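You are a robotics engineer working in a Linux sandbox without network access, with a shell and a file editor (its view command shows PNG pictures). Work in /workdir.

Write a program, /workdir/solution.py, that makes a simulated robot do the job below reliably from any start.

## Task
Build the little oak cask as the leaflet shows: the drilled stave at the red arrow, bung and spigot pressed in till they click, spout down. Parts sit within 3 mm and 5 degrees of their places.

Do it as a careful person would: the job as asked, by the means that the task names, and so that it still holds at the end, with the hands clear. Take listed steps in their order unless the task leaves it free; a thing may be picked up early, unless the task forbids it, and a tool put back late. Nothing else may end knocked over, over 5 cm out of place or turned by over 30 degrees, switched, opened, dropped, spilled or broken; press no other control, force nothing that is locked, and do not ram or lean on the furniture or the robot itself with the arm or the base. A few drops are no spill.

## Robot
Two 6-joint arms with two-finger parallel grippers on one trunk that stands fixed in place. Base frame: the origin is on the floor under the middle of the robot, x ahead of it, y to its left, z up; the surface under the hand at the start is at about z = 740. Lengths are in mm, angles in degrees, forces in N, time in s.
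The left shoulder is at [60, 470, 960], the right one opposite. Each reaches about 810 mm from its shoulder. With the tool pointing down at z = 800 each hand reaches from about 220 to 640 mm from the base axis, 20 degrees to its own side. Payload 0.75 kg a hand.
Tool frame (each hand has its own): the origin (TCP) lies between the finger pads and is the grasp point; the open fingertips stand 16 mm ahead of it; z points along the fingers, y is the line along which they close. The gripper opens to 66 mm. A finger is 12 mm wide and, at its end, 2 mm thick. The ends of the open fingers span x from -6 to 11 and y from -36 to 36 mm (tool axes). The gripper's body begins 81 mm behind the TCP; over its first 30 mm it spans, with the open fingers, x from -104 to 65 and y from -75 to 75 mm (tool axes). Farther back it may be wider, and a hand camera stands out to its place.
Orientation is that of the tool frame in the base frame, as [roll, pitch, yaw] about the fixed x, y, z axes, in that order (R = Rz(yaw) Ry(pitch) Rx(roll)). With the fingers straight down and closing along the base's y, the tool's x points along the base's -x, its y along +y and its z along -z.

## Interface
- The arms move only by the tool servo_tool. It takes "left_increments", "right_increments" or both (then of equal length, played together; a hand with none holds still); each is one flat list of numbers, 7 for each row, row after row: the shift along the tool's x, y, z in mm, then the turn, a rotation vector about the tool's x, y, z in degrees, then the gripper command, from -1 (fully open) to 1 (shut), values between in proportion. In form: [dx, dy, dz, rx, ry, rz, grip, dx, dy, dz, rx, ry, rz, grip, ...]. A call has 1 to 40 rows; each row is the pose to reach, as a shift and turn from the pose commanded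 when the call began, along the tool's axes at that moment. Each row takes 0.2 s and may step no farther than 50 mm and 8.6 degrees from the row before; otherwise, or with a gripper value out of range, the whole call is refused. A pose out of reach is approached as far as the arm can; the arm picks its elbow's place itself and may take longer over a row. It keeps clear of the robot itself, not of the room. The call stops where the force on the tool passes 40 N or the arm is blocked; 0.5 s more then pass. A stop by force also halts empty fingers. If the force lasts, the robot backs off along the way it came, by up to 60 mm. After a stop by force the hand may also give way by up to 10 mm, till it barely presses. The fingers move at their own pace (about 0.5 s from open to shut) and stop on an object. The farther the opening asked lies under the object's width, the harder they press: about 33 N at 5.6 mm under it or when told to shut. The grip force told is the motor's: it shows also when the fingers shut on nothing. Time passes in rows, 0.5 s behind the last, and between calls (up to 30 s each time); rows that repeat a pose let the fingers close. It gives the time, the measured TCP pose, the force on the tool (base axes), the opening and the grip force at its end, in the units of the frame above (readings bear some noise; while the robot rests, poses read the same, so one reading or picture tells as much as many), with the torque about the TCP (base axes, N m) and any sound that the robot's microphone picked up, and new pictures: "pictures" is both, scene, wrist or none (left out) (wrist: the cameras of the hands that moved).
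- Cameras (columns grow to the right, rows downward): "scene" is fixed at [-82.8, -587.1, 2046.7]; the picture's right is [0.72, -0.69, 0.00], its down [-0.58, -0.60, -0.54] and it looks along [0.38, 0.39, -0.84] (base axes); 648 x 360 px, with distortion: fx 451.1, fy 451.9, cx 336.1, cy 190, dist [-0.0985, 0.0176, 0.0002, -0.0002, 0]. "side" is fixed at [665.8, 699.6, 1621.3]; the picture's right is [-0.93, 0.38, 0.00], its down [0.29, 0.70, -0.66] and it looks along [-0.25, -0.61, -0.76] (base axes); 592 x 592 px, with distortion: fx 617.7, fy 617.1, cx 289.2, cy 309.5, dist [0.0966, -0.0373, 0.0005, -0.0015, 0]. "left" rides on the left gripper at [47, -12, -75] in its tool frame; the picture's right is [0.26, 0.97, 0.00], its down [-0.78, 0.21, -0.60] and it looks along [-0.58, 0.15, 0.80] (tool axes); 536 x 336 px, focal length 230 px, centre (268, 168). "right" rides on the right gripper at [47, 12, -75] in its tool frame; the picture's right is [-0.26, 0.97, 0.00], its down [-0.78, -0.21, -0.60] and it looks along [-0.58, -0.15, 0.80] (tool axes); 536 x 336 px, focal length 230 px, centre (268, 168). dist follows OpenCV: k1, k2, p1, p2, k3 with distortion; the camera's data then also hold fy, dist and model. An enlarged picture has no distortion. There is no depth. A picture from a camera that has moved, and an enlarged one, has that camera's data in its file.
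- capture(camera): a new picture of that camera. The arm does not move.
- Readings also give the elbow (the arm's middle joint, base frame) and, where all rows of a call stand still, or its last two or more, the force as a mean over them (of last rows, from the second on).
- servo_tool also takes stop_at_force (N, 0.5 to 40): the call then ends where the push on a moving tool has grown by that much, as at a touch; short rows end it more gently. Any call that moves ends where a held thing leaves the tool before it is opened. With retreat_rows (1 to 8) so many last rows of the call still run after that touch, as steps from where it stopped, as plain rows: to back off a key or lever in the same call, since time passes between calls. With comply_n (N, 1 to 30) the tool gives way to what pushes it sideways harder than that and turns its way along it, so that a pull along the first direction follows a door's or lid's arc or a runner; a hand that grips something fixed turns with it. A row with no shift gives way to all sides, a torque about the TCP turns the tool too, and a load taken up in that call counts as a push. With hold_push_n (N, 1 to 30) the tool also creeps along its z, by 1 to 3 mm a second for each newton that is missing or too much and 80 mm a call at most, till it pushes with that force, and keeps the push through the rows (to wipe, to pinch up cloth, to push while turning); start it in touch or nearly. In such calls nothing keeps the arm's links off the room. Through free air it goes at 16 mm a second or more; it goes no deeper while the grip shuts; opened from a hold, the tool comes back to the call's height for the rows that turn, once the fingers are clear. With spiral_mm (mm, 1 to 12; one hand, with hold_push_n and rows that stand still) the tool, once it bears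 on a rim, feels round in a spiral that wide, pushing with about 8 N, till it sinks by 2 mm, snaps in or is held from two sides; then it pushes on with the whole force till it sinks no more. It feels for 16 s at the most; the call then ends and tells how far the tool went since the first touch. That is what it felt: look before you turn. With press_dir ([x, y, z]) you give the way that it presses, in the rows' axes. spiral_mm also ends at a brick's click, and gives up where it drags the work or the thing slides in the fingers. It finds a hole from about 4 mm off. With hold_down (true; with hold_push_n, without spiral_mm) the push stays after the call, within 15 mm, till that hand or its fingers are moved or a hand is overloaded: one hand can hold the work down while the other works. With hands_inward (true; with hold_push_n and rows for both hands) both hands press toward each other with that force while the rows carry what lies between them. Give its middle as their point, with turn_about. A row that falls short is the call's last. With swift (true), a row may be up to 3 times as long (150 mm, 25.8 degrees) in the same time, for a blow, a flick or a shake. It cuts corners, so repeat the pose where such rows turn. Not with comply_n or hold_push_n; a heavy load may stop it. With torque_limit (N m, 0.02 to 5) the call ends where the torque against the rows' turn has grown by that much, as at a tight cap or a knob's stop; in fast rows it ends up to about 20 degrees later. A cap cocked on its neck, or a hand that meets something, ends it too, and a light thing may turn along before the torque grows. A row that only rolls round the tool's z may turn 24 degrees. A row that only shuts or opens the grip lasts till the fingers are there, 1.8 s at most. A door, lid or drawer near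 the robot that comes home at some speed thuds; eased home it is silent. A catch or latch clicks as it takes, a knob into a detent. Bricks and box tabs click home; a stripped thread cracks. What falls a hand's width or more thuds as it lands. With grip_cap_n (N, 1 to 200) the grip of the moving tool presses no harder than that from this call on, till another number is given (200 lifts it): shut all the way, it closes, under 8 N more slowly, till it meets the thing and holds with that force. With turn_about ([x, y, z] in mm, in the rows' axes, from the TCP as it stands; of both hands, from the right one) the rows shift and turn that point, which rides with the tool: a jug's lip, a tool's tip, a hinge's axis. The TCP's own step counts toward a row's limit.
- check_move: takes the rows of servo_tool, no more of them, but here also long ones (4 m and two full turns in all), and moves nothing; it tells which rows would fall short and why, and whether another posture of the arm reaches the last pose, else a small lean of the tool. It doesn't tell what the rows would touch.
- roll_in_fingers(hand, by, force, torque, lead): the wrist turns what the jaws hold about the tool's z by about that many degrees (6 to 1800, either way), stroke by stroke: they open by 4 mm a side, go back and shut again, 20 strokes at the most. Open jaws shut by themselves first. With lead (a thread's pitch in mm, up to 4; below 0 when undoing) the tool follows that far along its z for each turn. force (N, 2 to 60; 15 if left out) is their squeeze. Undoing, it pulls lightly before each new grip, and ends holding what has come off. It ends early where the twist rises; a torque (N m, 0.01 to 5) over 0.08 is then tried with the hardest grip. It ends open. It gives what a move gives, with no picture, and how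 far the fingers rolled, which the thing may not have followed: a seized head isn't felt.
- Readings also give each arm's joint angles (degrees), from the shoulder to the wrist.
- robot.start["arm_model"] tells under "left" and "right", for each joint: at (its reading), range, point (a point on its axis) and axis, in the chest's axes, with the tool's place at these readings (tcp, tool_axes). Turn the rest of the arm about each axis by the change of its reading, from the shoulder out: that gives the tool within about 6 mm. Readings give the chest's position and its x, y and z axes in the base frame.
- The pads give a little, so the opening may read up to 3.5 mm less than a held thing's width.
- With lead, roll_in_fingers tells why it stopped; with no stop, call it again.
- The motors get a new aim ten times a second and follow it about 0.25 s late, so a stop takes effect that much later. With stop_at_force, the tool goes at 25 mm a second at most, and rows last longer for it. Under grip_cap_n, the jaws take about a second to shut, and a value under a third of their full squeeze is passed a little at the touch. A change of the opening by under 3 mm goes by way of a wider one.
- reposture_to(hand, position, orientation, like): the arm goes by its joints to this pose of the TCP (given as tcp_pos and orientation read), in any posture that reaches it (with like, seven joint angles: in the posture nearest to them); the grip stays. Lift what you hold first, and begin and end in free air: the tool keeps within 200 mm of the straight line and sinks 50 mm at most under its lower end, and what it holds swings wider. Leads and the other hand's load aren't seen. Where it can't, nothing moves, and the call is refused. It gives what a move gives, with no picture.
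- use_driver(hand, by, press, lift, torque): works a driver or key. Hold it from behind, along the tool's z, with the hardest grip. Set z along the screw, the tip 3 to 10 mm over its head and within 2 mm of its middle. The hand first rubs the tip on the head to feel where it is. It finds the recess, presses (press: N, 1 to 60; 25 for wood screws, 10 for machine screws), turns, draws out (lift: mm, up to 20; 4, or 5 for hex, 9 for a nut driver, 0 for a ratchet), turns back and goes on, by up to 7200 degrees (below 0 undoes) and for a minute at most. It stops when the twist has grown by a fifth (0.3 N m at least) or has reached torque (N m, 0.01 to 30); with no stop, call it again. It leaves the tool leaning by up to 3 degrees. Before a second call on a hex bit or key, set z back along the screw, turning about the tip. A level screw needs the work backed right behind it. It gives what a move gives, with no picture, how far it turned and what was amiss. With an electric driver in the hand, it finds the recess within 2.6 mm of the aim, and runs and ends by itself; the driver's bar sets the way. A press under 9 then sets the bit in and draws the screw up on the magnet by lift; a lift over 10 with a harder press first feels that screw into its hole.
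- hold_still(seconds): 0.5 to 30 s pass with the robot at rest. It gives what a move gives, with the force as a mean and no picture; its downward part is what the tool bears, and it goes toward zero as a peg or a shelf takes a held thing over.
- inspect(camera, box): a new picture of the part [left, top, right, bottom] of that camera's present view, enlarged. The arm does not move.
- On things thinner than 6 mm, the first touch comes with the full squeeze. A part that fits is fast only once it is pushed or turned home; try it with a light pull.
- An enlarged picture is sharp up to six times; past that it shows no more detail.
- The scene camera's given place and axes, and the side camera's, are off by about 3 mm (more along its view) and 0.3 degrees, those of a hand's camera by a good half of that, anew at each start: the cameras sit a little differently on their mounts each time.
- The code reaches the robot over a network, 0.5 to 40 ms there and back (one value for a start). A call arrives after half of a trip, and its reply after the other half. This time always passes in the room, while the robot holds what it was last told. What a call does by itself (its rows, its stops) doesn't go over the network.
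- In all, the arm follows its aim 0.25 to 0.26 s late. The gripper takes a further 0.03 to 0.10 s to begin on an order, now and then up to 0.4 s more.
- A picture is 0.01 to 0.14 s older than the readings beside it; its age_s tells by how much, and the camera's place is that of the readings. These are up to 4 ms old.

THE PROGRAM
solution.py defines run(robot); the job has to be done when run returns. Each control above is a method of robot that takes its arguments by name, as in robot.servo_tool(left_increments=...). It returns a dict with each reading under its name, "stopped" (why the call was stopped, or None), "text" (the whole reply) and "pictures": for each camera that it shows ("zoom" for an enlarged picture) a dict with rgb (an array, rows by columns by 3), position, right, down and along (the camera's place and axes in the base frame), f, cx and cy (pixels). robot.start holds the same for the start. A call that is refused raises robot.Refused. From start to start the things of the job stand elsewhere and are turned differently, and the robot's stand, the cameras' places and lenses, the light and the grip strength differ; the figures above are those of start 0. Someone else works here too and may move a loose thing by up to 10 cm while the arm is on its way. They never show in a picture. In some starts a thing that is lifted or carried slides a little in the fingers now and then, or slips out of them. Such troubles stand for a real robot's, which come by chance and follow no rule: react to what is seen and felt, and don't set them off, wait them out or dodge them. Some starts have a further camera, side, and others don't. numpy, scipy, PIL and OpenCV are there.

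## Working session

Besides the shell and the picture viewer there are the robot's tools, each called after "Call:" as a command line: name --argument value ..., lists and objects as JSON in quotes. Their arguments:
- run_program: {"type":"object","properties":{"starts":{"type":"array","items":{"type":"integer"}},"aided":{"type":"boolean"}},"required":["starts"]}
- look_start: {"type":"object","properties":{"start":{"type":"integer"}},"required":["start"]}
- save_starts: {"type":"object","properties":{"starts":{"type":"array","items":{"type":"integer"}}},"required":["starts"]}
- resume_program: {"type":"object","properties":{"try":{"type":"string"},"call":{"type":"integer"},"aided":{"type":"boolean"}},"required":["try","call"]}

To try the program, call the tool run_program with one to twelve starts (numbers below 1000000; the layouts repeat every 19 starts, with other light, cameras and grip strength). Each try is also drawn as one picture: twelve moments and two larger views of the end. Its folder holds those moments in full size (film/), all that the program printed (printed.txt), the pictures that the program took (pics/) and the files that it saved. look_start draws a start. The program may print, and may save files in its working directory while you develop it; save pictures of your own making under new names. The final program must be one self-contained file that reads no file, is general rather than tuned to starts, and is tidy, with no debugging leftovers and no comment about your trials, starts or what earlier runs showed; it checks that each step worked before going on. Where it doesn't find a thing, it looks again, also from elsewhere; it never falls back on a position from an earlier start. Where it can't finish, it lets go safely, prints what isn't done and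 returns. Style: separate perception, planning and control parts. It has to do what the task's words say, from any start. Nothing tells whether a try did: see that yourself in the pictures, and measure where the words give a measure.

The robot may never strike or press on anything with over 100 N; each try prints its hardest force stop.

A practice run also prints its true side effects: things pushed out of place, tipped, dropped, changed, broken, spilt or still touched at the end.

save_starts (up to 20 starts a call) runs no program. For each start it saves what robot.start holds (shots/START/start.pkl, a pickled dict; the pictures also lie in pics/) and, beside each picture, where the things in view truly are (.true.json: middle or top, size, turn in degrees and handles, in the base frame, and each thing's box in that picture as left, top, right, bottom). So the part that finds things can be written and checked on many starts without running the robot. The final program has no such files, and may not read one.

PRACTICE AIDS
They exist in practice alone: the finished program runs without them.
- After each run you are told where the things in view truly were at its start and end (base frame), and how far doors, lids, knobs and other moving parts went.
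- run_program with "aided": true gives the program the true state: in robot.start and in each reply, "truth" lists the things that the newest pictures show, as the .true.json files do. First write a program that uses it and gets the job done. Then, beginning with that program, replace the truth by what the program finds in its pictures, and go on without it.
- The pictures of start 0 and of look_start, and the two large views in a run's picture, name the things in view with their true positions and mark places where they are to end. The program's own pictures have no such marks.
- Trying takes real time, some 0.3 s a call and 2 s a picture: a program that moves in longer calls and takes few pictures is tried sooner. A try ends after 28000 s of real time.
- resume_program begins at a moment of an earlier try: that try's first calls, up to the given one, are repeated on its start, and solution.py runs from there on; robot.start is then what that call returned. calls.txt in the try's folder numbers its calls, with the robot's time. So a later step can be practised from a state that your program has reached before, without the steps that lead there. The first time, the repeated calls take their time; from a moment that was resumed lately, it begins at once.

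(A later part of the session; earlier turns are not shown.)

```bash
cd /workdir && cat src/d_*.py src/e_*.py
```

```text
# ======================================================================================
# Perception: laying the edges of known shapes onto the edges in pictures.
# ======================================================================================

EDGE_BY_CHANCE = 0.25


class View:
    """A picture without distortion, and the pose of its camera (x right, y down, z ahead)."""

    def __init__(self, picture, at=None, occluders=()):
        self.rgb, self.focal = picture["rgb"], picture["f"]
        self.middle = np.array([picture["cx"], picture["cy"]]) - 0.5
        self.size = np.array(self.rgb.shape[1::-1])
        self.pose, self.occluders = at, list(occluders)
        if "dist" in picture:
            lens, ideal = (np.array([[self.focal, 0, self.middle[0]], [0, fy, self.middle[1]], [0, 0, 1]])
                           for fy in (picture["fy"], self.focal))
            self.rgb = cv2.undistort(self.rgb, lens, np.asarray(picture["dist"]), None, ideal)
        self._ridges = {}

    @cached_property
    def tensor(self):
        smooth = cv2.GaussianBlur(np.log(self.rgb.astype(np.float32) + 25), (0, 0), 0.9)
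        gx, gy = cv2.Scharr(smooth, -1, 1, 0) / 32, cv2.Scharr(smooth, -1, 0, 1) / 32
        return np.stack([dot(gx, gx), dot(gx, gy), dot(gy, gy)], -1)

    def seen_from(self, origin):
        """The same view, with its poses given in another frame."""
        other, back = copy.copy(self), inv(origin)
        other.pose, other._ridges = back @ self.pose, {}
        other.occluders = [body.moved(back) for body in self.occluders]
        return other

    @property
    def eye(self):
        return self.pose[:3, 3]

    def project(self, points):
        local = apply(inv(self.pose), points)
        return local[..., :2] / np.maximum(local[..., 2:], 1) * self.focal + self.middle

    def rays(self, pixels):
        flat = (np.asarray(pixels, float) - self.middle) / self.focal
        return unit(np.concatenate([flat, np.ones_like(flat[..., :1])], -1)) @ self.pose[:3, :3].T

    def shows(self, points, bodies=()):
        pixels = self.project(points)
        seen = (((pixels > 3) & (pixels < self.size - 4)).all(-1)
                & ((points - self.eye) @ self.pose[:3, 2] > 20))
        seen[seen] = ~(hidden_by(bodies, self.eye, points[seen])
                       | hidden_by(self.occluders, self.eye, points[seen], 1.0))
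        return seen

    @cached_property
    def middle_shade(self):
        """The green level that lies halfway between charred and bare oak."""
        return 0.45 * np.percentile(self.rgb[::4, ::4, 1], 92) + 1

    def lightness(self, pixels):
        """From -1 for dark to 1 for light."""
        u, v = np.round(pixels).astype(int).T
        return np.clip(2.5 * np.log((self.rgb[v, u, 1] + 1.0) / self.middle_shade), -1, 1)

    @staticmethod
    def _edge_strength(tensor, nx, ny):
        """The squared contrast across a line with this normal, and how like an edge it is (0 to 1)."""
        across = np.maximum(tensor[..., 0] * nx * nx + tensor[..., 1] * 2 * nx * ny
                            + tensor[..., 2] * ny * ny, 0)
        along = tensor[..., 0] + tensor[..., 2] - across
        return across, (across / (across + 6 * along + 0.03 ** 2)) ** 2

    def ridge_maps(self, blur):
        """For eight directions, how much more edge lies near each pixel than in its surroundings."""
        maps = []
        for nx, ny, _ in heading(22.5 * np.arange(8)).tolist():
            across, strength = self._edge_strength(self.tensor, nx, ny)
            strength *= across > cv2.blur(across, (5, 5))
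            ridge = cv2.GaussianBlur(strength, (0, 0), blur) - cv2.blur(strength, (int(8 * blur + 7) | 1,) * 2)
            maps.append(np.pad(ridge[1:-1, 1:-1], 1))
        return np.array(maps)

    def ridges(self, blur):
        if blur not in self._ridges:
            self._ridges[blur] = self.ridge_maps(blur).astype(np.float16)
        return self._ridges[blur]

    def edges_near(self, pixels, normals, reach):
        """The offsets and strengths of the edges that cross each pixel's normal."""
        offsets = np.arange(-reach, reach + 0.01, 0.75)
        grid = (pixels[:, None] + normals[:, None] * offsets[:, None]).astype(np.float32)
        tensor = cv2.remap(self.tensor, grid[..., 0], grid[..., 1], cv2.INTER_CUBIC)
        across, strength = self._edge_strength(tensor, normals[:, :1], normals[:, 1:])
        contrast = np.sqrt(across)
        before, at, after = contrast[:, :-2], contrast[:, 1:-1], contrast[:, 2:]
        fine = 0.5 * (before - after) / np.minimum(before - 2 * at + after, -1e-9)
        strength = np.clip(strength[:, 1:-1], 0, 1) * ((at > before) & (at >= after))
        best = np.argsort(-strength, 1)[:, :int(reach / 2) + 1]
        return (np.take_along_axis(offsets[1:-1] + 0.75 * np.clip(fine, -0.5, 0.5), best, 1),
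                np.take_along_axis(strength, best, 1))


class Outline:
    """The edge points of a body that a view should show, weighted by how sparse they are there."""

    def __init__(self, view, body, others):
        shape, self.view = body.shape, view
        chosen = shape.facing(apply(inv(body.pose), view.eye))
        chosen = chosen[view.shows(apply(body.pose, shape.points[chosen]), [body, *others])]
        self.points, self.tangents, self.centre = shape.points[chosen], shape.tangents[chosen], shape.centre
        pixels, normals, _ = self.linearise(body.pose)
        self.directions = np.round(np.arctan2(normals[:, 1], normals[:, 0]) / np.pi * 8).astype(int) % 8
        self.weights = 1 / cKDTree(pixels).query_ball_point(pixels, 2.5, return_length=True)

    def linearise(self, at):
        """The points' pixels, their edges' normals, and how a twist moves them along those."""
        view, points = self.view, apply(at, self.points)
        pixels = view.project(points)
        along = unit(view.project(points + 0.1 * self.tangents @ at[:3, :3].T) - pixels)
        normals = along[:, ::-1] * [-1, 1]
        depth = np.maximum((points - view.eye) @ view.pose[:3, 2:3], 1)
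        slopes = (np.c_[normals * view.focal, -dot(normals, pixels - view.middle)] / depth
                  @ view.pose[:3, :3].T)
        return pixels, normals, np.c_[slopes, np.radians(np.cross(points - apply(at, self.centre), slopes))]

    def ridge_score(self, poses, blur, most=250):
        step = len(self.points) // most + 1
        local = apply((inv(self.view.pose) @ poses).astype(np.float32), self.points[::step])
        pixels = local[..., :2] * (self.view.focal / np.maximum(local[..., 2:], 1)) + (self.view.middle + 0.5)
        pixels = np.clip(pixels, 0, self.view.size - 1).astype(np.int32)
        found = self.view.ridges(blur)[self.directions[::step], pixels[..., 1], pixels[..., 0]]
        return found.astype(np.float32) @ self.weights[::step] * step


@dataclass
class Fit:
    """A pose found for a body. score grows with the edges met; share is the part that was met."""
    pose: np.ndarray
    spread: np.ndarray
    score: float = 0.0
    share: float = 0.0
    lead: float = 0.0


def outlines_of(views, body, others):
    return [o for o in (Outline(view, body, others) for view in views) if len(o.points)]


def refine(views, body, start, spread, others, reaches=(7, 3.5), tolerance=0.8):
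    """Draw the body from the start onto the nearest edges; spread is the doubt in body.pose."""
    shape, at, stiffness = body.shape, start, np.linalg.inv(spread)
    for reach in reaches:
        outlines = outlines_of(views, Body(body.name, shape, at), others)
        if not outlines:
            return Fit(start, spread)
        rows = []
        for outline in outlines:
            pixels, normals, slopes = outline.linearise(at)
            rows.append((slopes, *outline.view.edges_near(pixels, normals, reach), outline.weights))
        slopes, offsets, strengths, weights = map(np.concatenate, zip(*rows))
        so_far, twist = shape.twist(body.pose, at), np.zeros(6)
        for width in np.geomspace(max(reach / 2.5, tolerance), tolerance, 7):
            match = strengths * np.exp(-0.5 * ((offsets - (slopes @ twist)[:, None]) / width) ** 2)
            match *= (weights / (match.sum(1) + 0.15) / (2 * width ** 2))[:, None]
            information = (slopes.T * match.sum(1)) @ slopes + stiffness
            twist = np.linalg.solve(information, slopes.T @ dot(match, offsets) - stiffness @ so_far)
        at = shape.nudged(at, twist)
    met = (strengths * np.exp(-0.5 * ((offsets - (slopes @ twist)[:, None]) / (1.25 * tolerance)) ** 2)).max(1)
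    surprise = (so_far + twist) @ stiffness @ (so_far + twist) / 2
    return Fit(at, np.linalg.inv(information), weights @ (met - EDGE_BY_CHANCE) - surprise / 2,
               weights @ met / weights.sum())


def locate(views, body, spread, others=(), tries=4, samples=2000, tolerance=0.8):
    """The best pose of a body within its doubt; lead tells how far it beats any other pose."""
    shape, outlines = body.shape, outlines_of(views, body, others)
    if not outlines:
        return Fit(body.pose, spread)
    slopes = np.vstack([outline.linearise(body.pose)[2] for outline in outlines])
    slopes = np.linalg.qr(slopes, mode="r") / np.sqrt(len(slopes))
    root = np.linalg.cholesky(spread)
    _, pixel_doubts, axes = np.linalg.svd(slopes @ root)
    root = root @ axes[:len(pixel_doubts)].T
    starts = [body.pose]
    if pixel_doubts[0] > 0.8:
        random = np.random.default_rng(0)
        count = int(min(samples, 60 * np.prod(1 + pixel_doubts)))
        draws, step = np.zeros((1, len(pixel_doubts))), 1.3 * np.ones(len(pixel_doubts))
        for fineness in (1, 0.4, 0.15):
            draws = np.vstack([draws, draws[random.integers(len(draws), size=count)]
                               + step * random.normal(size=(count, len(step)))])
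            blur = min((1, 2, 4), key=lambda b: abs(b - fineness * (0.5 + pixel_doubts[0] / 4)))
            poses = shape.nudged(body.pose, draws @ root.T)
            scores = (sum(outline.ridge_score(poses, blur) for outline in outlines) * (1 + blur)
                      - dot(draws, draws) / 4)
            draws = draws[distinct(draws * pixel_doubts, scores, 1.5, 16)]
            step, count = np.minimum(0.6, 1.2 * blur / pixel_doubts), count // 2 + 50
        starts += list(shape.nudged(body.pose, draws[:tries] @ root.T))
    fits = sorted((refine(views, body, start, spread, others, tolerance=tolerance) for start in starts),
                  key=lambda fit: -fit.score)
    best = refine(views, body, fits[0].pose, spread, others, (3.5,), tolerance)
    rivals = [fit.score for fit in fits if norm(slopes @ shape.twist(best.pose, fit.pose)) > 2]
    best.lead = best.score - max([0, *rivals])
    return best


def distinct(places, scores, apart, most):
    """The indices of the best-scored places, leaving out any that lie near a better one."""
    chosen, left = [], np.argsort(-scores)
    while len(left) and len(chosen) < most:
        chosen.append(left[0])
        left = left[norm(places[left] - places[left[0]]) > apart]
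    return chosen


# ======================================================================================
# Perception: one Kalman filter over the arms' errors, the cameras' mounts and all things.
# ======================================================================================

FIXED_CAMERAS = ("scene", "side")


def doubt(mm, degrees):
    """The covariance of a twist, from one size or three for its shift and for its turn."""
    return np.diag(np.r_[np.broadcast_to(mm, 3), np.broadcast_to(degrees, 3)] ** 2.0)


IN_FRONT, IN_FRONT_DOUBT = pose([520, 0, 740 - TABLE_LEVEL]), doubt([50, 70, 4], [0.1, 0.1, 2])


def camera_pose(picture):
    return frame(picture["position"], picture["along"], picture["down"])


def hand_bodies(hand, tool, opening):
    return [Body(hand, PALM, tool),
            *[Body(hand, FINGERS[side], tool @ pose(side * opening / 2 * Y)) for side in (1, -1)]]


def arm_bodies(hand, tool, elbow, opening):
    """The palm, the two fingers, the forearm and the upper arm."""
    wrist = apply(tool, -HAND_LENGTH * Z)
    sideways = np.cross(Z, wrist - SHOULDER[hand])
    return hand_bodies(hand, tool, opening) + [Body(hand, LIMB, frame(elbow, wrist - elbow, sideways)),
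                                               Body(hand, LIMB, frame(SHOULDER[hand], elbow - SHOULDER[hand], sideways))]


class Thing(Body):
    """A body whose pose is estimated: against the kit, or in the hand that holds it."""

    def __init__(self, name, shape, slot):
        super().__init__(name, shape, np.eye(4))
        self.slot, self.anchor, self.holder, self.seated, self.drilled = slot, np.eye(4), None, False, 0.0


class World:
    def __init__(self, start):
        self.state, self.spread = np.zeros(0), np.zeros((0, 0))
        self.things, self.joints, self.opening = [], {}, {}
        self.arm_slots = {hand: self._new_slot(np.diag(ARM_ERROR_SIZE ** 2)) for hand in HANDS}
        self.mounts = dict(CAMERA_MOUNT)
        self.camera_slots = {hand: self._new_slot(doubt(1.7, 0.2)) for hand in HANDS}
        for name in FIXED_CAMERAS:
            if name in start["pictures"]:
                self.mounts[name] = camera_pose(start["pictures"][name])
                self.camera_slots[name] = self._new_slot(doubt([3, 3, 6], 0.3))
        self.free_slots = []
        self.kit = Thing("kit", KIT, self._new_slot(IN_FRONT_DOUBT))
        self.kit.anchor = IN_FRONT
        self.things.append(self.kit)
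        self.read(start)

    def _new_slot(self, spread):
        self.state = np.r_[self.state, np.zeros(len(spread))]
        self.spread = block_diag(self.spread, spread)
        return np.arange(len(self.state) - len(spread), len(self.state))

    def read(self, reply):
        """Take in new readings. A joint that has moved lies anywhere in its play again."""
        for hand in HANDS:
            axes = Rotation.from_euler("xyz", reply[hand + "_orientation"], degrees=True).as_matrix()
            joints = backward(hand, pose(reply[hand + "_tcp_pos"], axes))
            if hand in self.joints:
                play = self.arm_slots[hand][PLAY]
                kept = np.exp(-np.abs(joints - self.joints[hand]) / 1.5)
                self.state[play] *= kept
                self.spread[play] *= kept[:, None]
                self.spread[:, play] *= kept
                self.spread[play, play] += ARM_ERROR_SIZE[PLAY] ** 2 * (1 - kept ** 2)
            self.joints[hand], self.opening[hand] = joints, reply[hand + "_gripper_width"]
        self._refresh()

    def reach(self, hand, joints):
        """Where the tool and the elbow truly are at these readings."""
        return forward(hand, joints, self.state[self.arm_slots[hand]])

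    def posture(self, hand, tool):
        """The readings at which the tool truly has this pose."""
        errors = self.state[self.arm_slots[hand]]
        aim = pose(-errors[SHIFT]) @ tool
        for _ in range(2):
            joints = backward(hand, aim) - errors[OFFSET] - errors[PLAY]
            aim = aim @ inv(forward(hand, joints, errors)[0]) @ tool
        return backward(hand, aim) - errors[OFFSET] - errors[PLAY]

    def tool(self, hand, state=None):
        state = self.state if state is None else state
        return forward(hand, self.joints[hand], state[..., self.arm_slots[hand]])[0]

    def mount(self, name, state=None):
        twist = (self.state if state is None else state)[..., self.camera_slots[name]]
        return self.mounts[name] @ pose(twist[..., :3], rot(twist[..., 3:]))

    def camera(self, name, state=None):
        return self.tool(name, state) @ self.mount(name, state) if name in HANDS else self.mount(name, state)

    def _pose_of(self, thing, state):
        twist = state[..., thing.slot]
        if thing.holder:
            return self.tool(thing.holder, state) @ nudged(pose(PAD), twist) @ pose(-PAD) @ thing.anchor
        placed = thing.shape.nudged(thing.anchor, twist)
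        return placed if thing is self.kit else self._pose_of(self.kit, state) @ placed

    def _refresh(self):
        for thing in self.things:
            thing.pose = self._pose_of(thing, self.state)

    def on_kit(self, at):
        """A pose as it reads in the kit's frame."""
        return inv(self.kit.pose) @ at

    def add(self, name, shape, at, spread):
        thing = Thing(name, shape, self.free_slots.pop() if self.free_slots else self._new_slot(spread))
        self.things.append(thing)
        self.put(thing, at, spread)
        return thing

    def forget(self, thing):
        self.things.remove(thing)
        self.free_slots.append(thing.slot)

    def put(self, thing, at, spread, holder=None):
        """Start afresh on a thing. The doubt of a held one is about the pads, in the tool's axes."""
        thing.holder, thing.anchor = holder, inv(self.tool(holder) if holder else self.kit.pose) @ at
        self.state[thing.slot] = self.spread[thing.slot] = self.spread[:, thing.slot] = 0
        self.loosen(thing, spread)
        self._refresh()

    def count_as_seated(self, thing, seated=True):
        """The edges of the seated staves serve as the kit's own."""
        thing.seated = seated
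        self.kit.shape = KIT.joined([Body(stave.name, stave.shape, self.on_kit(stave.pose))
                                     for stave in self.things if stave.seated and "stave" in stave.name])

    def loosen(self, thing, spread):
        self.spread[np.ix_(thing.slot, thing.slot)] += spread

    def held_by(self, hand):
        return [thing for thing in self.things if thing.holder == hand]

    def arm(self, hand):
        return arm_bodies(hand, *self.reach(hand, self.joints[hand]), self.opening[hand])

    def in_the_way(self, name):
        """The parts of the robot that can hide things from this camera."""
        return [body for hand in HANDS for body in self.arm(hand)
                if hand != name or body.shape in FINGERS.values()]

    def view(self, name, picture):
        return View(picture, self.camera(name), self.in_the_way(name))

    def measure(self, name, view, thing, sure=(4.0, 0.3, 1.5), **search):
        """Find a thing in the view just taken by this camera, and learn from it if it is clear."""
        others = [other for other in self.things if other is not thing]
        noise, ray = doubt(0.15, 0.08), thing.centre - view.eye
        noise[:3, :3] += np.outer(ray, ray) * (0 if thing is self.kit else 0.003) ** 2
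        return self._measure(name, view, thing, lambda state: self._pose_of(thing, state),
                             others, sure, noise, search)

    def measure_fingers(self, hand, view):
        """Learn where the camera sits on the hand from the open fingers in its view."""
        view = copy.copy(view)
        view.occluders = []
        return self._measure(hand, view, Body(hand, OPEN_FINGERS, self.tool(hand)),
                             lambda state: self.tool(hand, state), [], (8.0, 0.35, 2.0), doubt(0.5, 0.5), {})

    def _measure(self, name, view, body, pose_of, others, sure, noise, search):
        camera, start = self.camera(name), pose_of(self.state)

        def seeming_twist(state):
            return body.shape.twist(start, camera @ inv(self.camera(name, state)) @ pose_of(state))

        slopes = seeming_twist(self.state + 0.01 * np.eye(len(self.state))).T / 0.01
        expected = slopes @ self.spread @ slopes.T + noise
        view.pose = camera
        fit = locate([view], body, expected, others, **search)
        if np.any(np.array([fit.score, fit.share, fit.lead]) < sure):
            return None
        gain = self.spread @ slopes.T @ np.linalg.inv(expected)
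        seen, change = body.shape.twist(start, fit.pose), np.zeros(len(self.state))
        for _ in range(3):
            change = gain @ (seen - seeming_twist(self.state + change) + slopes @ change)
        self.state += change
        self.spread -= gain @ (expected - fit.spread) @ gain.T
        self.spread = (self.spread + self.spread.T) / 2
        self._refresh()
        view.pose, view.occluders = self.camera(name), self.in_the_way(name)
        return fit

    def doubt_between(self, thing, point, other):
        """The covariance of a point that rides on a thing, as placed in the other's frame."""
        def place(state):
            return apply(inv(self._pose_of(other, state)) @ self._pose_of(thing, state), point)

        slopes = (place(self.state + 0.01 * np.eye(len(self.state))) - place(self.state)).T / 0.01
        return slopes @ self.spread @ slopes.T
```

```bash
cd /workdir && cat src/f_*.py src/g1_*.py
```

```text
# ======================================================================================
# Perception: finding parts whose place is not known, from several views.
# ======================================================================================

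WORK_SPACE = np.array([[TABLE_EDGE - 4, -560, TABLE_LEVEL + 3], [330, 640, 220]])
STRAIGHT_EDGE = Shape(marks=[(np.array([-40 * Z, 40 * Z]), np.array([X, -X]))],
                      blocks=[box(-1, 1, -1, 1, -40, 40)], spacing=7)
LENGTHWISE = (np.abs(STAVE.tangents[:, 2]) > 0.9) & ~STAVE.rounded
STAVE_WAIST = np.flatnonzero(LENGTHWISE & (np.abs(STAVE.points[:, 2] - 75) < 55))[::7]
STAVE_EDGES = np.r_[np.flatnonzero(LENGTHWISE)[::6], np.flatnonzero(np.abs(STAVE.tangents[:, 2]) < 0.9)[::3]]
STAVE_FLIPS = pose([-0.5, 0, 75]) @ turn(180 * np.array([0 * X, X, Y, Z])) @ pose([0.5, 0, -75])
STAVE_STRAY = np.array([1.3, 1.3, 1, 1.3, 1.3, 6])
HOOP_COLOURS = {"iron hoop": (-1.7, 0.35), "steel hoop": (-0.42, 0.17), "brass hoop": (-0.5, 1.4)}


def in_work_space(points):
    return ((points > WORK_SPACE[0]) & (points < WORK_SPACE[1])).all(-1)


def floor_heights(spots):
    """The height of the kit's topmost surface at each of these spots."""
    heights = np.full(len(spots), TABLE_LEVEL)
    for solid in KIT.solids:
        top = solid.corners[:, 2].max()
        heights[(solid.distance(np.c_[spots, np.full(len(spots), top - 1)]) < 0) & (heights < top)] = top
    return heights


def slides(reach):
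    return pose(np.outer(np.arange(-reach, reach + 1, 2.5), Z))


def landmarks(shape, poses):
    """Numbers that lie close together for like poses."""
    return apply(poses, shape.centre + shape.radius * np.array([0.2 * X, 0.6 * Z, -0.6 * Z])).reshape(-1, 9)


def line_coordinates(middles, directions):
    """Numbers that lie close together for pieces of the same line."""
    squares = directions[:, :, None] * directions[:, None, :]
    return np.c_[middles - 0.85 * directions * dot(middles - middles.mean(0), directions)[:, None],
                 45 * squares.reshape(-1, 9)]


def shade_score(views, body, others):
    """How well the light and the dark patches of a body are borne out."""
    points, normals, shades = np.split(body.shape.patches, [3, 6], 1)
    points, normals, score = apply(body.pose, points), normals @ body.pose[:3, :3].T, 0.0
    for view in views:
        seen = (dot(unit(view.eye - points), normals) > 0.25) & view.shows(points, others)
        score += view.lightness(view.project(points[seen])) @ shades[seen, 0]
    return score


def hoop_metal(views, body, others):
    """Which hoop has the lightness and the warmth of this one's wall."""
    outward = circle(1, 0, 36)
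    points = apply(body.pose, body.shape.centre + outward * (body.shape.corners[:, 0].max() - 1))
    colours = [np.zeros((1, 2))]
    for view in views:
        steep = np.abs(dot(unit(view.eye - points), outward @ body.pose[:3, :3].T))
        u, v = np.round(view.project(points[(steep > 0.35) & view.shows(points, others)])).astype(int).T
        red, green, blue = (view.rgb[v, u] + 8.0).T
        colours.append(np.log(np.c_[green / view.middle_shade, red / blue]))
    colour = np.median(np.vstack(colours), 0)
    return min(HOOP_COLOURS, key=lambda name: norm(colour - HOOP_COLOURS[name]))


def drilled_score(views, at, others):
    """How clearly a stave at this pose shows the tap hole and its ring."""
    return refine(views, Body("", TAP_HOLE_ONLY, at), at, doubt(0.6, 0.2), others, (3,)).score


class Search:
    """Views in the kit's frame, with the edges wiped out that the robot and known things explain."""

    def __init__(self, views, known):
        self.views, self.known = views, []
        self.maps = [self._uncovered_ridges(view) for view in views]
        for body in known:
            self.explain(body)

    @staticmethod
    def _uncovered_ridges(view):
        pixels = np.stack(np.meshgrid(*[np.arange(2, size, 4) for size in view.size]), -1)
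        covered = hidden_by(view.occluders, view.eye, view.eye + 2000 * view.rays(pixels), 1.5)
        clear = cv2.resize((~covered).astype(np.uint8), tuple(view.size), interpolation=cv2.INTER_NEAREST)
        return np.clip(view.ridge_maps(1.3) * (200 * clear), -127, 127).astype(np.int8)

    def explain(self, body):
        for view, maps in zip(self.views, self.maps):
            outline = Outline(view, body, self.known)
            pixels, normals, _ = outline.linearise(body.pose)
            reach = 0.7 * body.shape.spacing * view.focal / norm(apply(body.pose, outline.points) - view.eye)
            along = normals[:, ::-1] * [-1, 1] * reach[:, None]
            strokes = np.round(np.stack([pixels - along, pixels + along], 1)).astype(np.int32)
            for k, ridges in enumerate(maps):
                near = strokes[(outline.directions - k + 1) % 8 <= 2]
                cv2.polylines(ridges.view(np.uint8), list(near), False, 0, 4)
        self.known.append(body)

    def blurred(self):
        """The same search, more forgiving of poses that are a little off."""
        other = copy.copy(self)
        other.maps = [np.array([cv2.GaussianBlur(2 * ridges.astype(np.int16), (0, 0), 2.2) for ridges in maps])
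                      for maps in self.maps]
        return other

    def sweep(self, shape, poses, chosen):
        """How much unexplained edge the chosen points of a shape meet at each pose."""
        if len(poses) > 1500:
            return np.concatenate([self.sweep(shape, part, chosen)
                                   for part in np.array_split(poses, len(poses) // 1500 + 1)])
        points, tangents, normal1, normal2 = (rows[chosen].astype(np.float32) for rows in (
            shape.points, shape.tangents, shape.normal1, shape.normal2))
        scores = np.zeros(len(poses), np.float32)
        for view, maps in zip(self.views, self.maps):
            local = (inv(view.pose) @ poses).astype(np.float32)
            eyes = inv(local)[:, :3, 3].astype(np.float32)
            front1, front2 = (eyes @ normal.T > dot(normal, points) for normal in (normal1, normal2))
            facing = (front1 | front2) & ~(shape.rounded[chosen] & front1 & front2)
            x, y, z = (local[:, k, :3] @ points.T + local[:, k, 3:] for k in range(3))
            dx, dy, dz = (local[:, k, :3] @ tangents.T for k in range(3))
            z = np.maximum(z, 10)
            x, y = x / z, y / z
            length, direction = cv2.cartToPolar(y * dz - dy, dx - x * dz)
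            u, v = (np.clip(a * view.focal + (middle + 0.5), 0, size - 1).astype(np.int32)
                    for a, middle, size in zip((x, y), view.middle.tolist(), view.size.tolist()))
            layer = (direction * (8 / np.pi) + 0.5).astype(np.int32) % 8
            met = maps.ravel().take((layer * maps.shape[1] + v) * maps.shape[2] + u)
            scores += dot(met * facing, np.minimum(length * view.focal / z, 1))
        return scores / 200

    def best_variant(self, shape, poses, changes, chosen):
        """For each pose, the best one that these changes make of it, and its score."""
        tried = poses[:, None] @ changes
        scores = self.sweep(shape, tried.reshape(-1, 4, 4), chosen).reshape(len(poses), -1)
        return tried[np.arange(len(poses)), scores.argmax(1)], scores.max(1)

    def climb(self, shape, poses, chosen, stray, samples=40):
        """Move each pose to a better one nearby."""
        random = np.random.default_rng(0)
        for scale in (1, 0.65, 0.4):
            twists = np.vstack([np.zeros(6), scale * stray * random.normal(size=(samples, 6))])
            poses, scores = self.best_variant(shape, poses, shape.nudged(np.eye(4), twists), chosen)
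        return poses, scores

    def overlap(self, shape, poses):
        """How deep the shape lies in the known things at each pose."""
        return np.maximum(-clearance(CORES.get(shape, shape), poses, self.known, 0.0), 0)

    def fit(self, shape, start):
        fit = refine(self.views, Body("", shape, start), start, doubt(3, 4), self.known, (4, 3))
        fit.score += shade_score(self.views, Body("", shape, fit.pose), self.known)
        fit.score -= 8 * max(self.overlap(shape, fit.pose[None])[0] - 3, 0) ** 2
        fit.score *= in_work_space(apply(fit.pose, shape.centre))
        return fit

    def _segments(self, view, maps):
        """The rays through the ends of a view's unexplained straight edges."""
        grey = cv2.convertScaleAbs(np.log(view.rgb[..., 1:].mean(-1) + 25), alpha=105, beta=-338)
        found = cv2.createLineSegmentDetector().detect(grey)[0]
        ends = np.zeros((0, 2, 2)) if found is None else found.reshape(-1, 2, 2)
        along = ends[:, 1] - ends[:, 0]
        directions = np.round(np.arctan2(along[:, 0], -along[:, 1]) / np.pi * 8).astype(int) % 8
        spots = ends[:, None, 0] + along[:, None] * np.linspace(0.1, 0.9, 9)[:, None]
        u, v = np.clip(spots + 0.5, 0, view.size - 1).astype(int).T
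        worth = maps[directions, v, u].mean(0) * (norm(along) - 10)
        return view.rays(ends[[k for k in np.argsort(-worth)[:110] if worth[k] > 0 and norm(along[k]) > 10]])

    def lines(self, most):
        """Straight edges in space, no longer than a stave, as poses with z along them."""
        segments = [(view.eye, self._segments(view, maps)) for view, maps in zip(self.views, self.maps)]
        middles, directions = [0 * Z], [Z]
        for (eye_a, rays_a), (eye_b, rays_b) in itertools.combinations(segments, 2):
            plane_a, plane_b = (unit(np.cross(rays[:, 0], rays[:, 1])) for rays in (rays_a, rays_b))
            a, b = np.nonzero(np.abs(plane_a @ plane_b.T) < 0.98)
            depth_a = (plane_b[b] @ (eye_b - eye_a))[:, None] / dot(rays_a[a], plane_b[b, None])
            depth_b = (plane_a[a] @ (eye_a - eye_b))[:, None] / dot(rays_b[b], plane_a[a, None])
            ends = np.concatenate([eye_a + rays_a[a] * depth_a[..., None],
                                   eye_b + rays_b[b] * depth_b[..., None]], 1)
            along = unit(ends[:, 1] - ends[:, 0])
            places = dot(ends - ends[:, :1], along[:, None])
            shared = np.minimum(places[:, 2:].max(1), places[:, 1]) - np.maximum(places[:, 2:].min(1), 0)
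            good = ((shared > 18) & (np.ptp(places, axis=1) < 175) & (depth_a > 0).all(1)
                    & (depth_b > 0).all(1) & in_work_space(ends.mean(1)))
            middles.append((ends[:, 0] + along * (places.min(1) + places.max(1))[:, None] / 2)[good])
            directions.append(along[good])
        middles, directions = np.vstack(middles), np.vstack(directions)
        poses = frame(middles, directions, [0.48, 0.6, 0.64])
        scores = self.sweep(STRAIGHT_EDGE, poses, slice(None))
        return poses[distinct(line_coordinates(middles, directions), scores, 5, most)]

    def stave_candidates(self, most):
        """Staves laid along the straight edges, and staves that stand in the racks."""
        lines = self.lines(25 * most + 150)
        rolls = turn(np.outer(np.arange(0, 360, 12), Z))
        rolled = [self.best_variant(STAVE, lines, np.vstack([rolls @ pose([-x, y, -75]),
                                                            rolls @ pose([-x, -y, -75])]), STAVE_WAIST)
                  for x, y in ((STAVE_INSIDE, 14.2), (3.5, 17.6))]
        poses, scores = map(np.concatenate, zip(*rolled))
        poses = poses[distinct(landmarks(STAVE, poses), scores, 10, 14 * most + 60)]
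        poses = self.climb(STAVE, poses, STAVE_WAIST, STAVE_STRAY)[0]
        poses = self.best_variant(STAVE, poses, np.vstack([slides(55), slides(55) @ STAVE_FLIPS[1]]), STAVE_EDGES)[0]
        leans = np.array([turn([sideways, lean, 0]) @ turn(way * Z)
                          for way in (0, 180) for lean in range(-7, 8) for sideways in (-2, 0, 2)])
        racked = self.best_variant(STAVE, pose(RACK_SLOTS), leans, STAVE_EDGES)[0]
        return np.vstack([poses[in_work_space(apply(poses, STAVE.centre))], racked])

    def fit_stave(self, start):
        """Fit a stave either end first and either face up."""
        poses = start @ STAVE_FLIPS
        for _ in range(2):
            poses = self.climb(STAVE, poses, STAVE_EDGES, STAVE_STRAY, 60)[0]
            poses, scores = self.best_variant(STAVE, poses, slides(20), STAVE_EDGES)
        fits = [self.fit(STAVE, at) for at in poses[scores >= scores.max() - 0.25 * abs(scores.max())]]
        return max(fits, key=lambda fit: fit.score)

    def staves(self, wanted):
        """Up to so many staves, the clearest first; each that is found helps to find the next."""
        found = []
        for least in (65, 48, 48):
            pool, misses, before = self.stave_candidates(wanted - len(found)), 0, len(found)
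            while len(found) < wanted and misses < 6:
                pool = pool[self.overlap(STAVE, pool) < 7]
                if not len(pool):
                    break
                best = pool[self.sweep(STAVE, pool, STAVE_EDGES).argmax()]
                pool = pool[norm(landmarks(STAVE, pool) - landmarks(STAVE, best)) > 20]
                fit = self.fit_stave(best)
                if fit.score > least:
                    found.append(fit)
                    self.explain(Body("stave", STAVE, fit.pose))
                else:
                    misses += 1
            if len(found) == wanted or (len(found) == before and least < 50):
                break
        return found

    def resting(self, shape, attitudes, zone, most=6):
        """Likely poses of a part that rests within a zone of the kit, turned in one of these ways."""
        spots = np.stack(np.meshgrid(*[np.arange(low, high, 4.0) for low, high in zone.T]), -1).reshape(-1, 2)
        spots = np.c_[spots, floor_heights(spots)]
        attitudes = attitudes @ pose(-shape.centre)
        attitudes = pose(np.outer(-apply(attitudes, shape.corners)[..., 2].min(1), Z)) @ attitudes
        points = np.flatnonzero(~shape.rounded | (shape.radius > 30))
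        coarse, few = self.blurred(), points[::len(points) // 50 + 1]
        poses, scores = map(np.concatenate, zip(*[
            coarse.best_variant(shape, pose(part), attitudes, few)
            for part in np.array_split(spots, len(spots) * len(attitudes) // 20000 + 1)]))
        poses = poses[distinct(apply(poses, shape.centre), scores, 8, 8 * most)]
        stray = np.r_[2, 2, 3, np.full(3, np.clip(300 / shape.radius, 4, 12))]
        poses = coarse.climb(shape, poses, few, stray)[0]
        poses, scores = self.climb(shape, poses, np.arange(0, len(shape.points), len(shape.points) // 150 + 1), stray / 2)
        return poses[distinct(apply(poses, shape.centre), scores, shape.radius / 2, most)]


# ======================================================================================
# Planning: clearances, routes and viewpoints.
# ======================================================================================

FAR = 25.0
TRAVEL_CLEARANCE, ARM_MARGIN = 14.0, 15.0
JOINT_COST = np.array([1, 1, 1, 0.5, 0.6, 0.35])
REST = {"left": np.array([-15.0, -30, 105, 0, 85, 0]), "right": np.array([15.0, -30, 105, 0, 85, 0])}


def clearance(shape, poses, obstacles, far=FAR):
    """For each pose of a shape, its least distance from the obstacles, up to far."""
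    least = np.full(len(poses), far)
    middles = apply(poses, shape.centre)
    for obstacle in obstacles:
        margin = obstacle.margin
        near = np.flatnonzero(norm(middles - obstacle.centre) - margin < shape.radius + obstacle.shape.radius + far)
        if not len(near):
            continue
        relative = inv(obstacle.pose) @ poses[near]
        for piece in shape.bulk:
            centres = apply(relative, piece.centre)
            for solid in obstacle.shape.bulk:
                close = (solid.distance(centres) - margin < piece.radius + least[near]) & (least[near] > -6 - margin)
                if close.any():
                    found = solid.distance(apply(relative[close], piece.skin)).min(1) - margin
                    least[near[close]] = np.minimum(least[near[close]], found)
    return least


def hand_clearance(tools, opening, obstacles):
    """The room around a hand at each pose; its body has to keep farther off than its fingers."""
    fingers = [clearance(FINGERS[side], tools @ pose(np.multiply.outer(side * opening / 2, Y)), obstacles)
               for side in (1, -1)]
    return np.min([*fingers, clearance(PALM, tools, obstacles, FAR + 6) - 6], 0)


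class Planner:
    def __init__(self, world):
        self.world = world
        self.random = np.random.default_rng(1)
        self.unseen_height = STAVE_HEIGHT

    def room(self, without=()):
        """The floor, and then everything else that is in nobody's hand."""
        kit = self.world.kit
        return [Body("floor", FLOOR, kit.pose), Body("fixtures", FIXTURES, kit.pose),
                *[thing for thing in self.world.things if thing.holder is None and thing not in (kit, *without)]]

    def other_arm(self, hand):
        """The other arm and what that holds."""
        return [body.grown(ARM_MARGIN) for body in self.world.arm(OTHER[hand])] + self.world.held_by(OTHER[hand])

    def surroundings(self, hand):
        return self.room() + self.other_arm(hand)

    def forearms(self, hand, joints):
        return arm_bodies(hand, *self.world.reach(hand, joints), 0)[3].pose

    def arm_clearance(self, hand, joints, obstacles, opening=None, laden=True):
        """The room around the arm and what it holds, in each of these postures."""
        world = self.world
        opening = world.opening[hand] if opening is None else opening
        tools = world.reach(hand, joints)[0]
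        gaps = [hand_clearance(tools, opening, obstacles + [STAND]),
                clearance(LIMB, self.forearms(hand, joints), obstacles, FAR + 10) - 10]
        gaps += [clearance(thing.shape, tools @ inv(world.tool(hand)) @ thing.pose, obstacles + [STAND])
                 for thing in world.held_by(hand) if laden]
        return np.min(gaps, 0)

    def headroom(self, hand, joints):
        """How far the hand and what it holds stay above the height that unseen things may reach."""
        world = self.world
        bodies = hand_bodies(hand, world.tool(hand), FULL_OPENING) + world.held_by(hand)
        corners = np.vstack([apply(inv(world.tool(hand)) @ body.pose, body.shape.corners) for body in bodies])
        return apply(world.reach(hand, joints)[0], corners)[..., 2].min(-1) - world.kit.pose[2, 3] - self.unseen_height

    def line(self, hand, tools):
        """Postures that lead the tool straight through these poses, or None if there are none."""
        steps = []
        for a, b in zip([self.world.tool(hand), *tools], tools):
            mm, degrees = gap(a, b)
            count = int(max(mm / 12, degrees / 4)) + 1
            steps += list(nudged(a, np.outer(np.arange(1, count + 1) / count, twist_between(a, b))))
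        joints = np.vstack([self.world.joints[hand], self.world.posture(hand, np.array(steps))])
        smooth = np.abs(np.diff(joints, axis=0)).max() < 25
        return joints[1:] if smooth and room_to_move(joints[1:]).min() > -4 else None

    def route(self, hand, goal, opening=None):
        """Postures that lead to the goal clear of everything, or None."""
        start, obstacles = self.world.joints[hand], self.surroundings(hand)
        ends = np.array([start, goal])
        tight = np.minimum(self.arm_clearance(hand, ends, obstacles, opening), TRAVEL_CLEARANCE) - 1.5
        end_tools, low = self.world.reach(hand, ends)[0], self.headroom(hand, ends) - 6

        def passable(a, b):
            steps = np.linspace(a, b, int(np.abs((b - a) * JOINT_COST).sum() / 2.5) + 3)
            away = norm(self.world.reach(hand, steps)[0][:, None, :3, 3] - end_tools[:, :3, 3])
            away = np.maximum(away - 15, 0)
            return ((self.headroom(hand, steps) >= np.minimum((low + away / 3).min(1), 0)).all()
                    and (self.arm_clearance(hand, steps, obstacles, opening)
                         >= np.minimum((tight + away / 5).min(1), TRAVEL_CLEARANCE)).all())

        if passable(start, goal):
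            return ends[1:]
        backed = [pose(up * Z) @ tool @ pose(-back * Z) for tool in end_tools
                  for up, back in ((0, 50), (50, 0), (120, 0), (50, 70), (200, 0), (120, 120))]
        between = start + self.random.random((40, 1)) * (goal - start)
        between += self.random.normal([0, -18, 0, 0, 0, 0], [12, 14, 18, 20, 20, 25], (40, 6))
        stops = np.vstack([self.world.posture(hand, np.array(backed)), between, REST[hand]])
        stops = np.clip(stops, JOINT_LOW, JOINT_HIGH)
        stops = np.vstack([ends, stops[self.arm_clearance(hand, stops, obstacles, opening) >= tight.min()]])
        costs, known = norm((stops[:, None] - stops) * JOINT_COST) + 5, set()
        costs[0, 1] = costs[1, 0] = np.inf
        for _ in range(150):
            before = dijkstra(costs, indices=1, return_predecessors=True)[1]
            if before[0] < 0:
                break
            way = [0]
            while way[-1] != 1:
                way.append(before[way[-1]])
            for a, b in zip(way, way[1:]):
                if (a, b) not in known and not passable(stops[a], stops[b]):
                    costs[a, b] = costs[b, a] = np.inf
                    break
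                known.add((a, b))
            else:
                return stops[way[1:]]
        return None

    def viewpoint(self, hand, points, known, scenery, obstacles, distances, elevations, opening=FULL_OPENING):
        """The posture from which the hand's camera adds most to what is known of the points.

        known holds each point's information matrix. Returns (posture, gain) or None.
        """
        world, count = self.world, 3500
        weight = 1 / np.trace(known, axis1=1, axis2=2)
        targets = points[self.random.choice(len(points), count, p=weight / weight.sum())]
        steep = np.radians(self.random.uniform(*elevations, count))[:, None]
        looks = heading(self.random.uniform(-180, 180, count)) * np.cos(steep) - Z * np.sin(steep)
        eyes = targets - looks * self.random.uniform(*distances, count)[:, None]
        in_picture = np.c_[self.random.uniform([-0.3, -0.5], [0.5, -0.05], (count, 2)), np.ones(count)]
        cameras = frame(eyes, looks, self.random.normal(size=(count, 3))) @ inv(frame(0 * Z, in_picture, Y))
        joints = world.posture(hand, cameras @ inv(world.mount(hand)))
        usable = np.flatnonzero((room_to_move(joints) > 5) & (np.abs(joints[:, 3]) < 115))
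        usable = usable[self.headroom(hand, joints[usable]) > 0][:300]
        joints, cameras = joints[usable], cameras[usable]
        local = apply(inv(cameras), points)
        seen = (np.abs(local[..., :2]) < local[..., 2:] * [1.05, 0.66]).all(-1)
        own = hand_bodies(hand, inv(world.mount(hand)), opening)[1:]
        own += [Body(hand, thing.shape, inv(world.camera(hand)) @ thing.pose) for thing in world.held_by(hand)]
        seen[seen] = ~hidden_by(own, np.zeros(3), local[seen], 2.0)
        eyes, spots = np.broadcast_arrays(cameras[:, None, :3, 3], points)
        seen[seen] = ~hidden_by(scenery, eyes[seen], spots[seen])
        gains = (np.linalg.slogdet(known + bearing_information(eyes, spots) * seen[..., None, None])[1]
                 - np.linalg.slogdet(known)[1]).mean(1)
        effort = norm((joints - world.joints[hand]) * JOINT_COST)
        order = np.argsort(-gains * (1 - effort / 900))
        for batch in np.array_split(order, 8):
            if len(batch):
                free = batch[self.arm_clearance(hand, joints[batch], obstacles, opening) >= FAR]
                if len(free):
                    return joints[free[0]], gains[free[0]]
        return None


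def bearing_information(eyes, points):
    """What a look from each eye tells of each point's place, in units of a look from 300 mm."""
    rays = points - eyes
    across = np.eye(3) - unit(rays)[..., None] * unit(rays)[..., None, :]
    return across * (300 / np.maximum(norm(rays), 150))[..., None, None] ** 2
```

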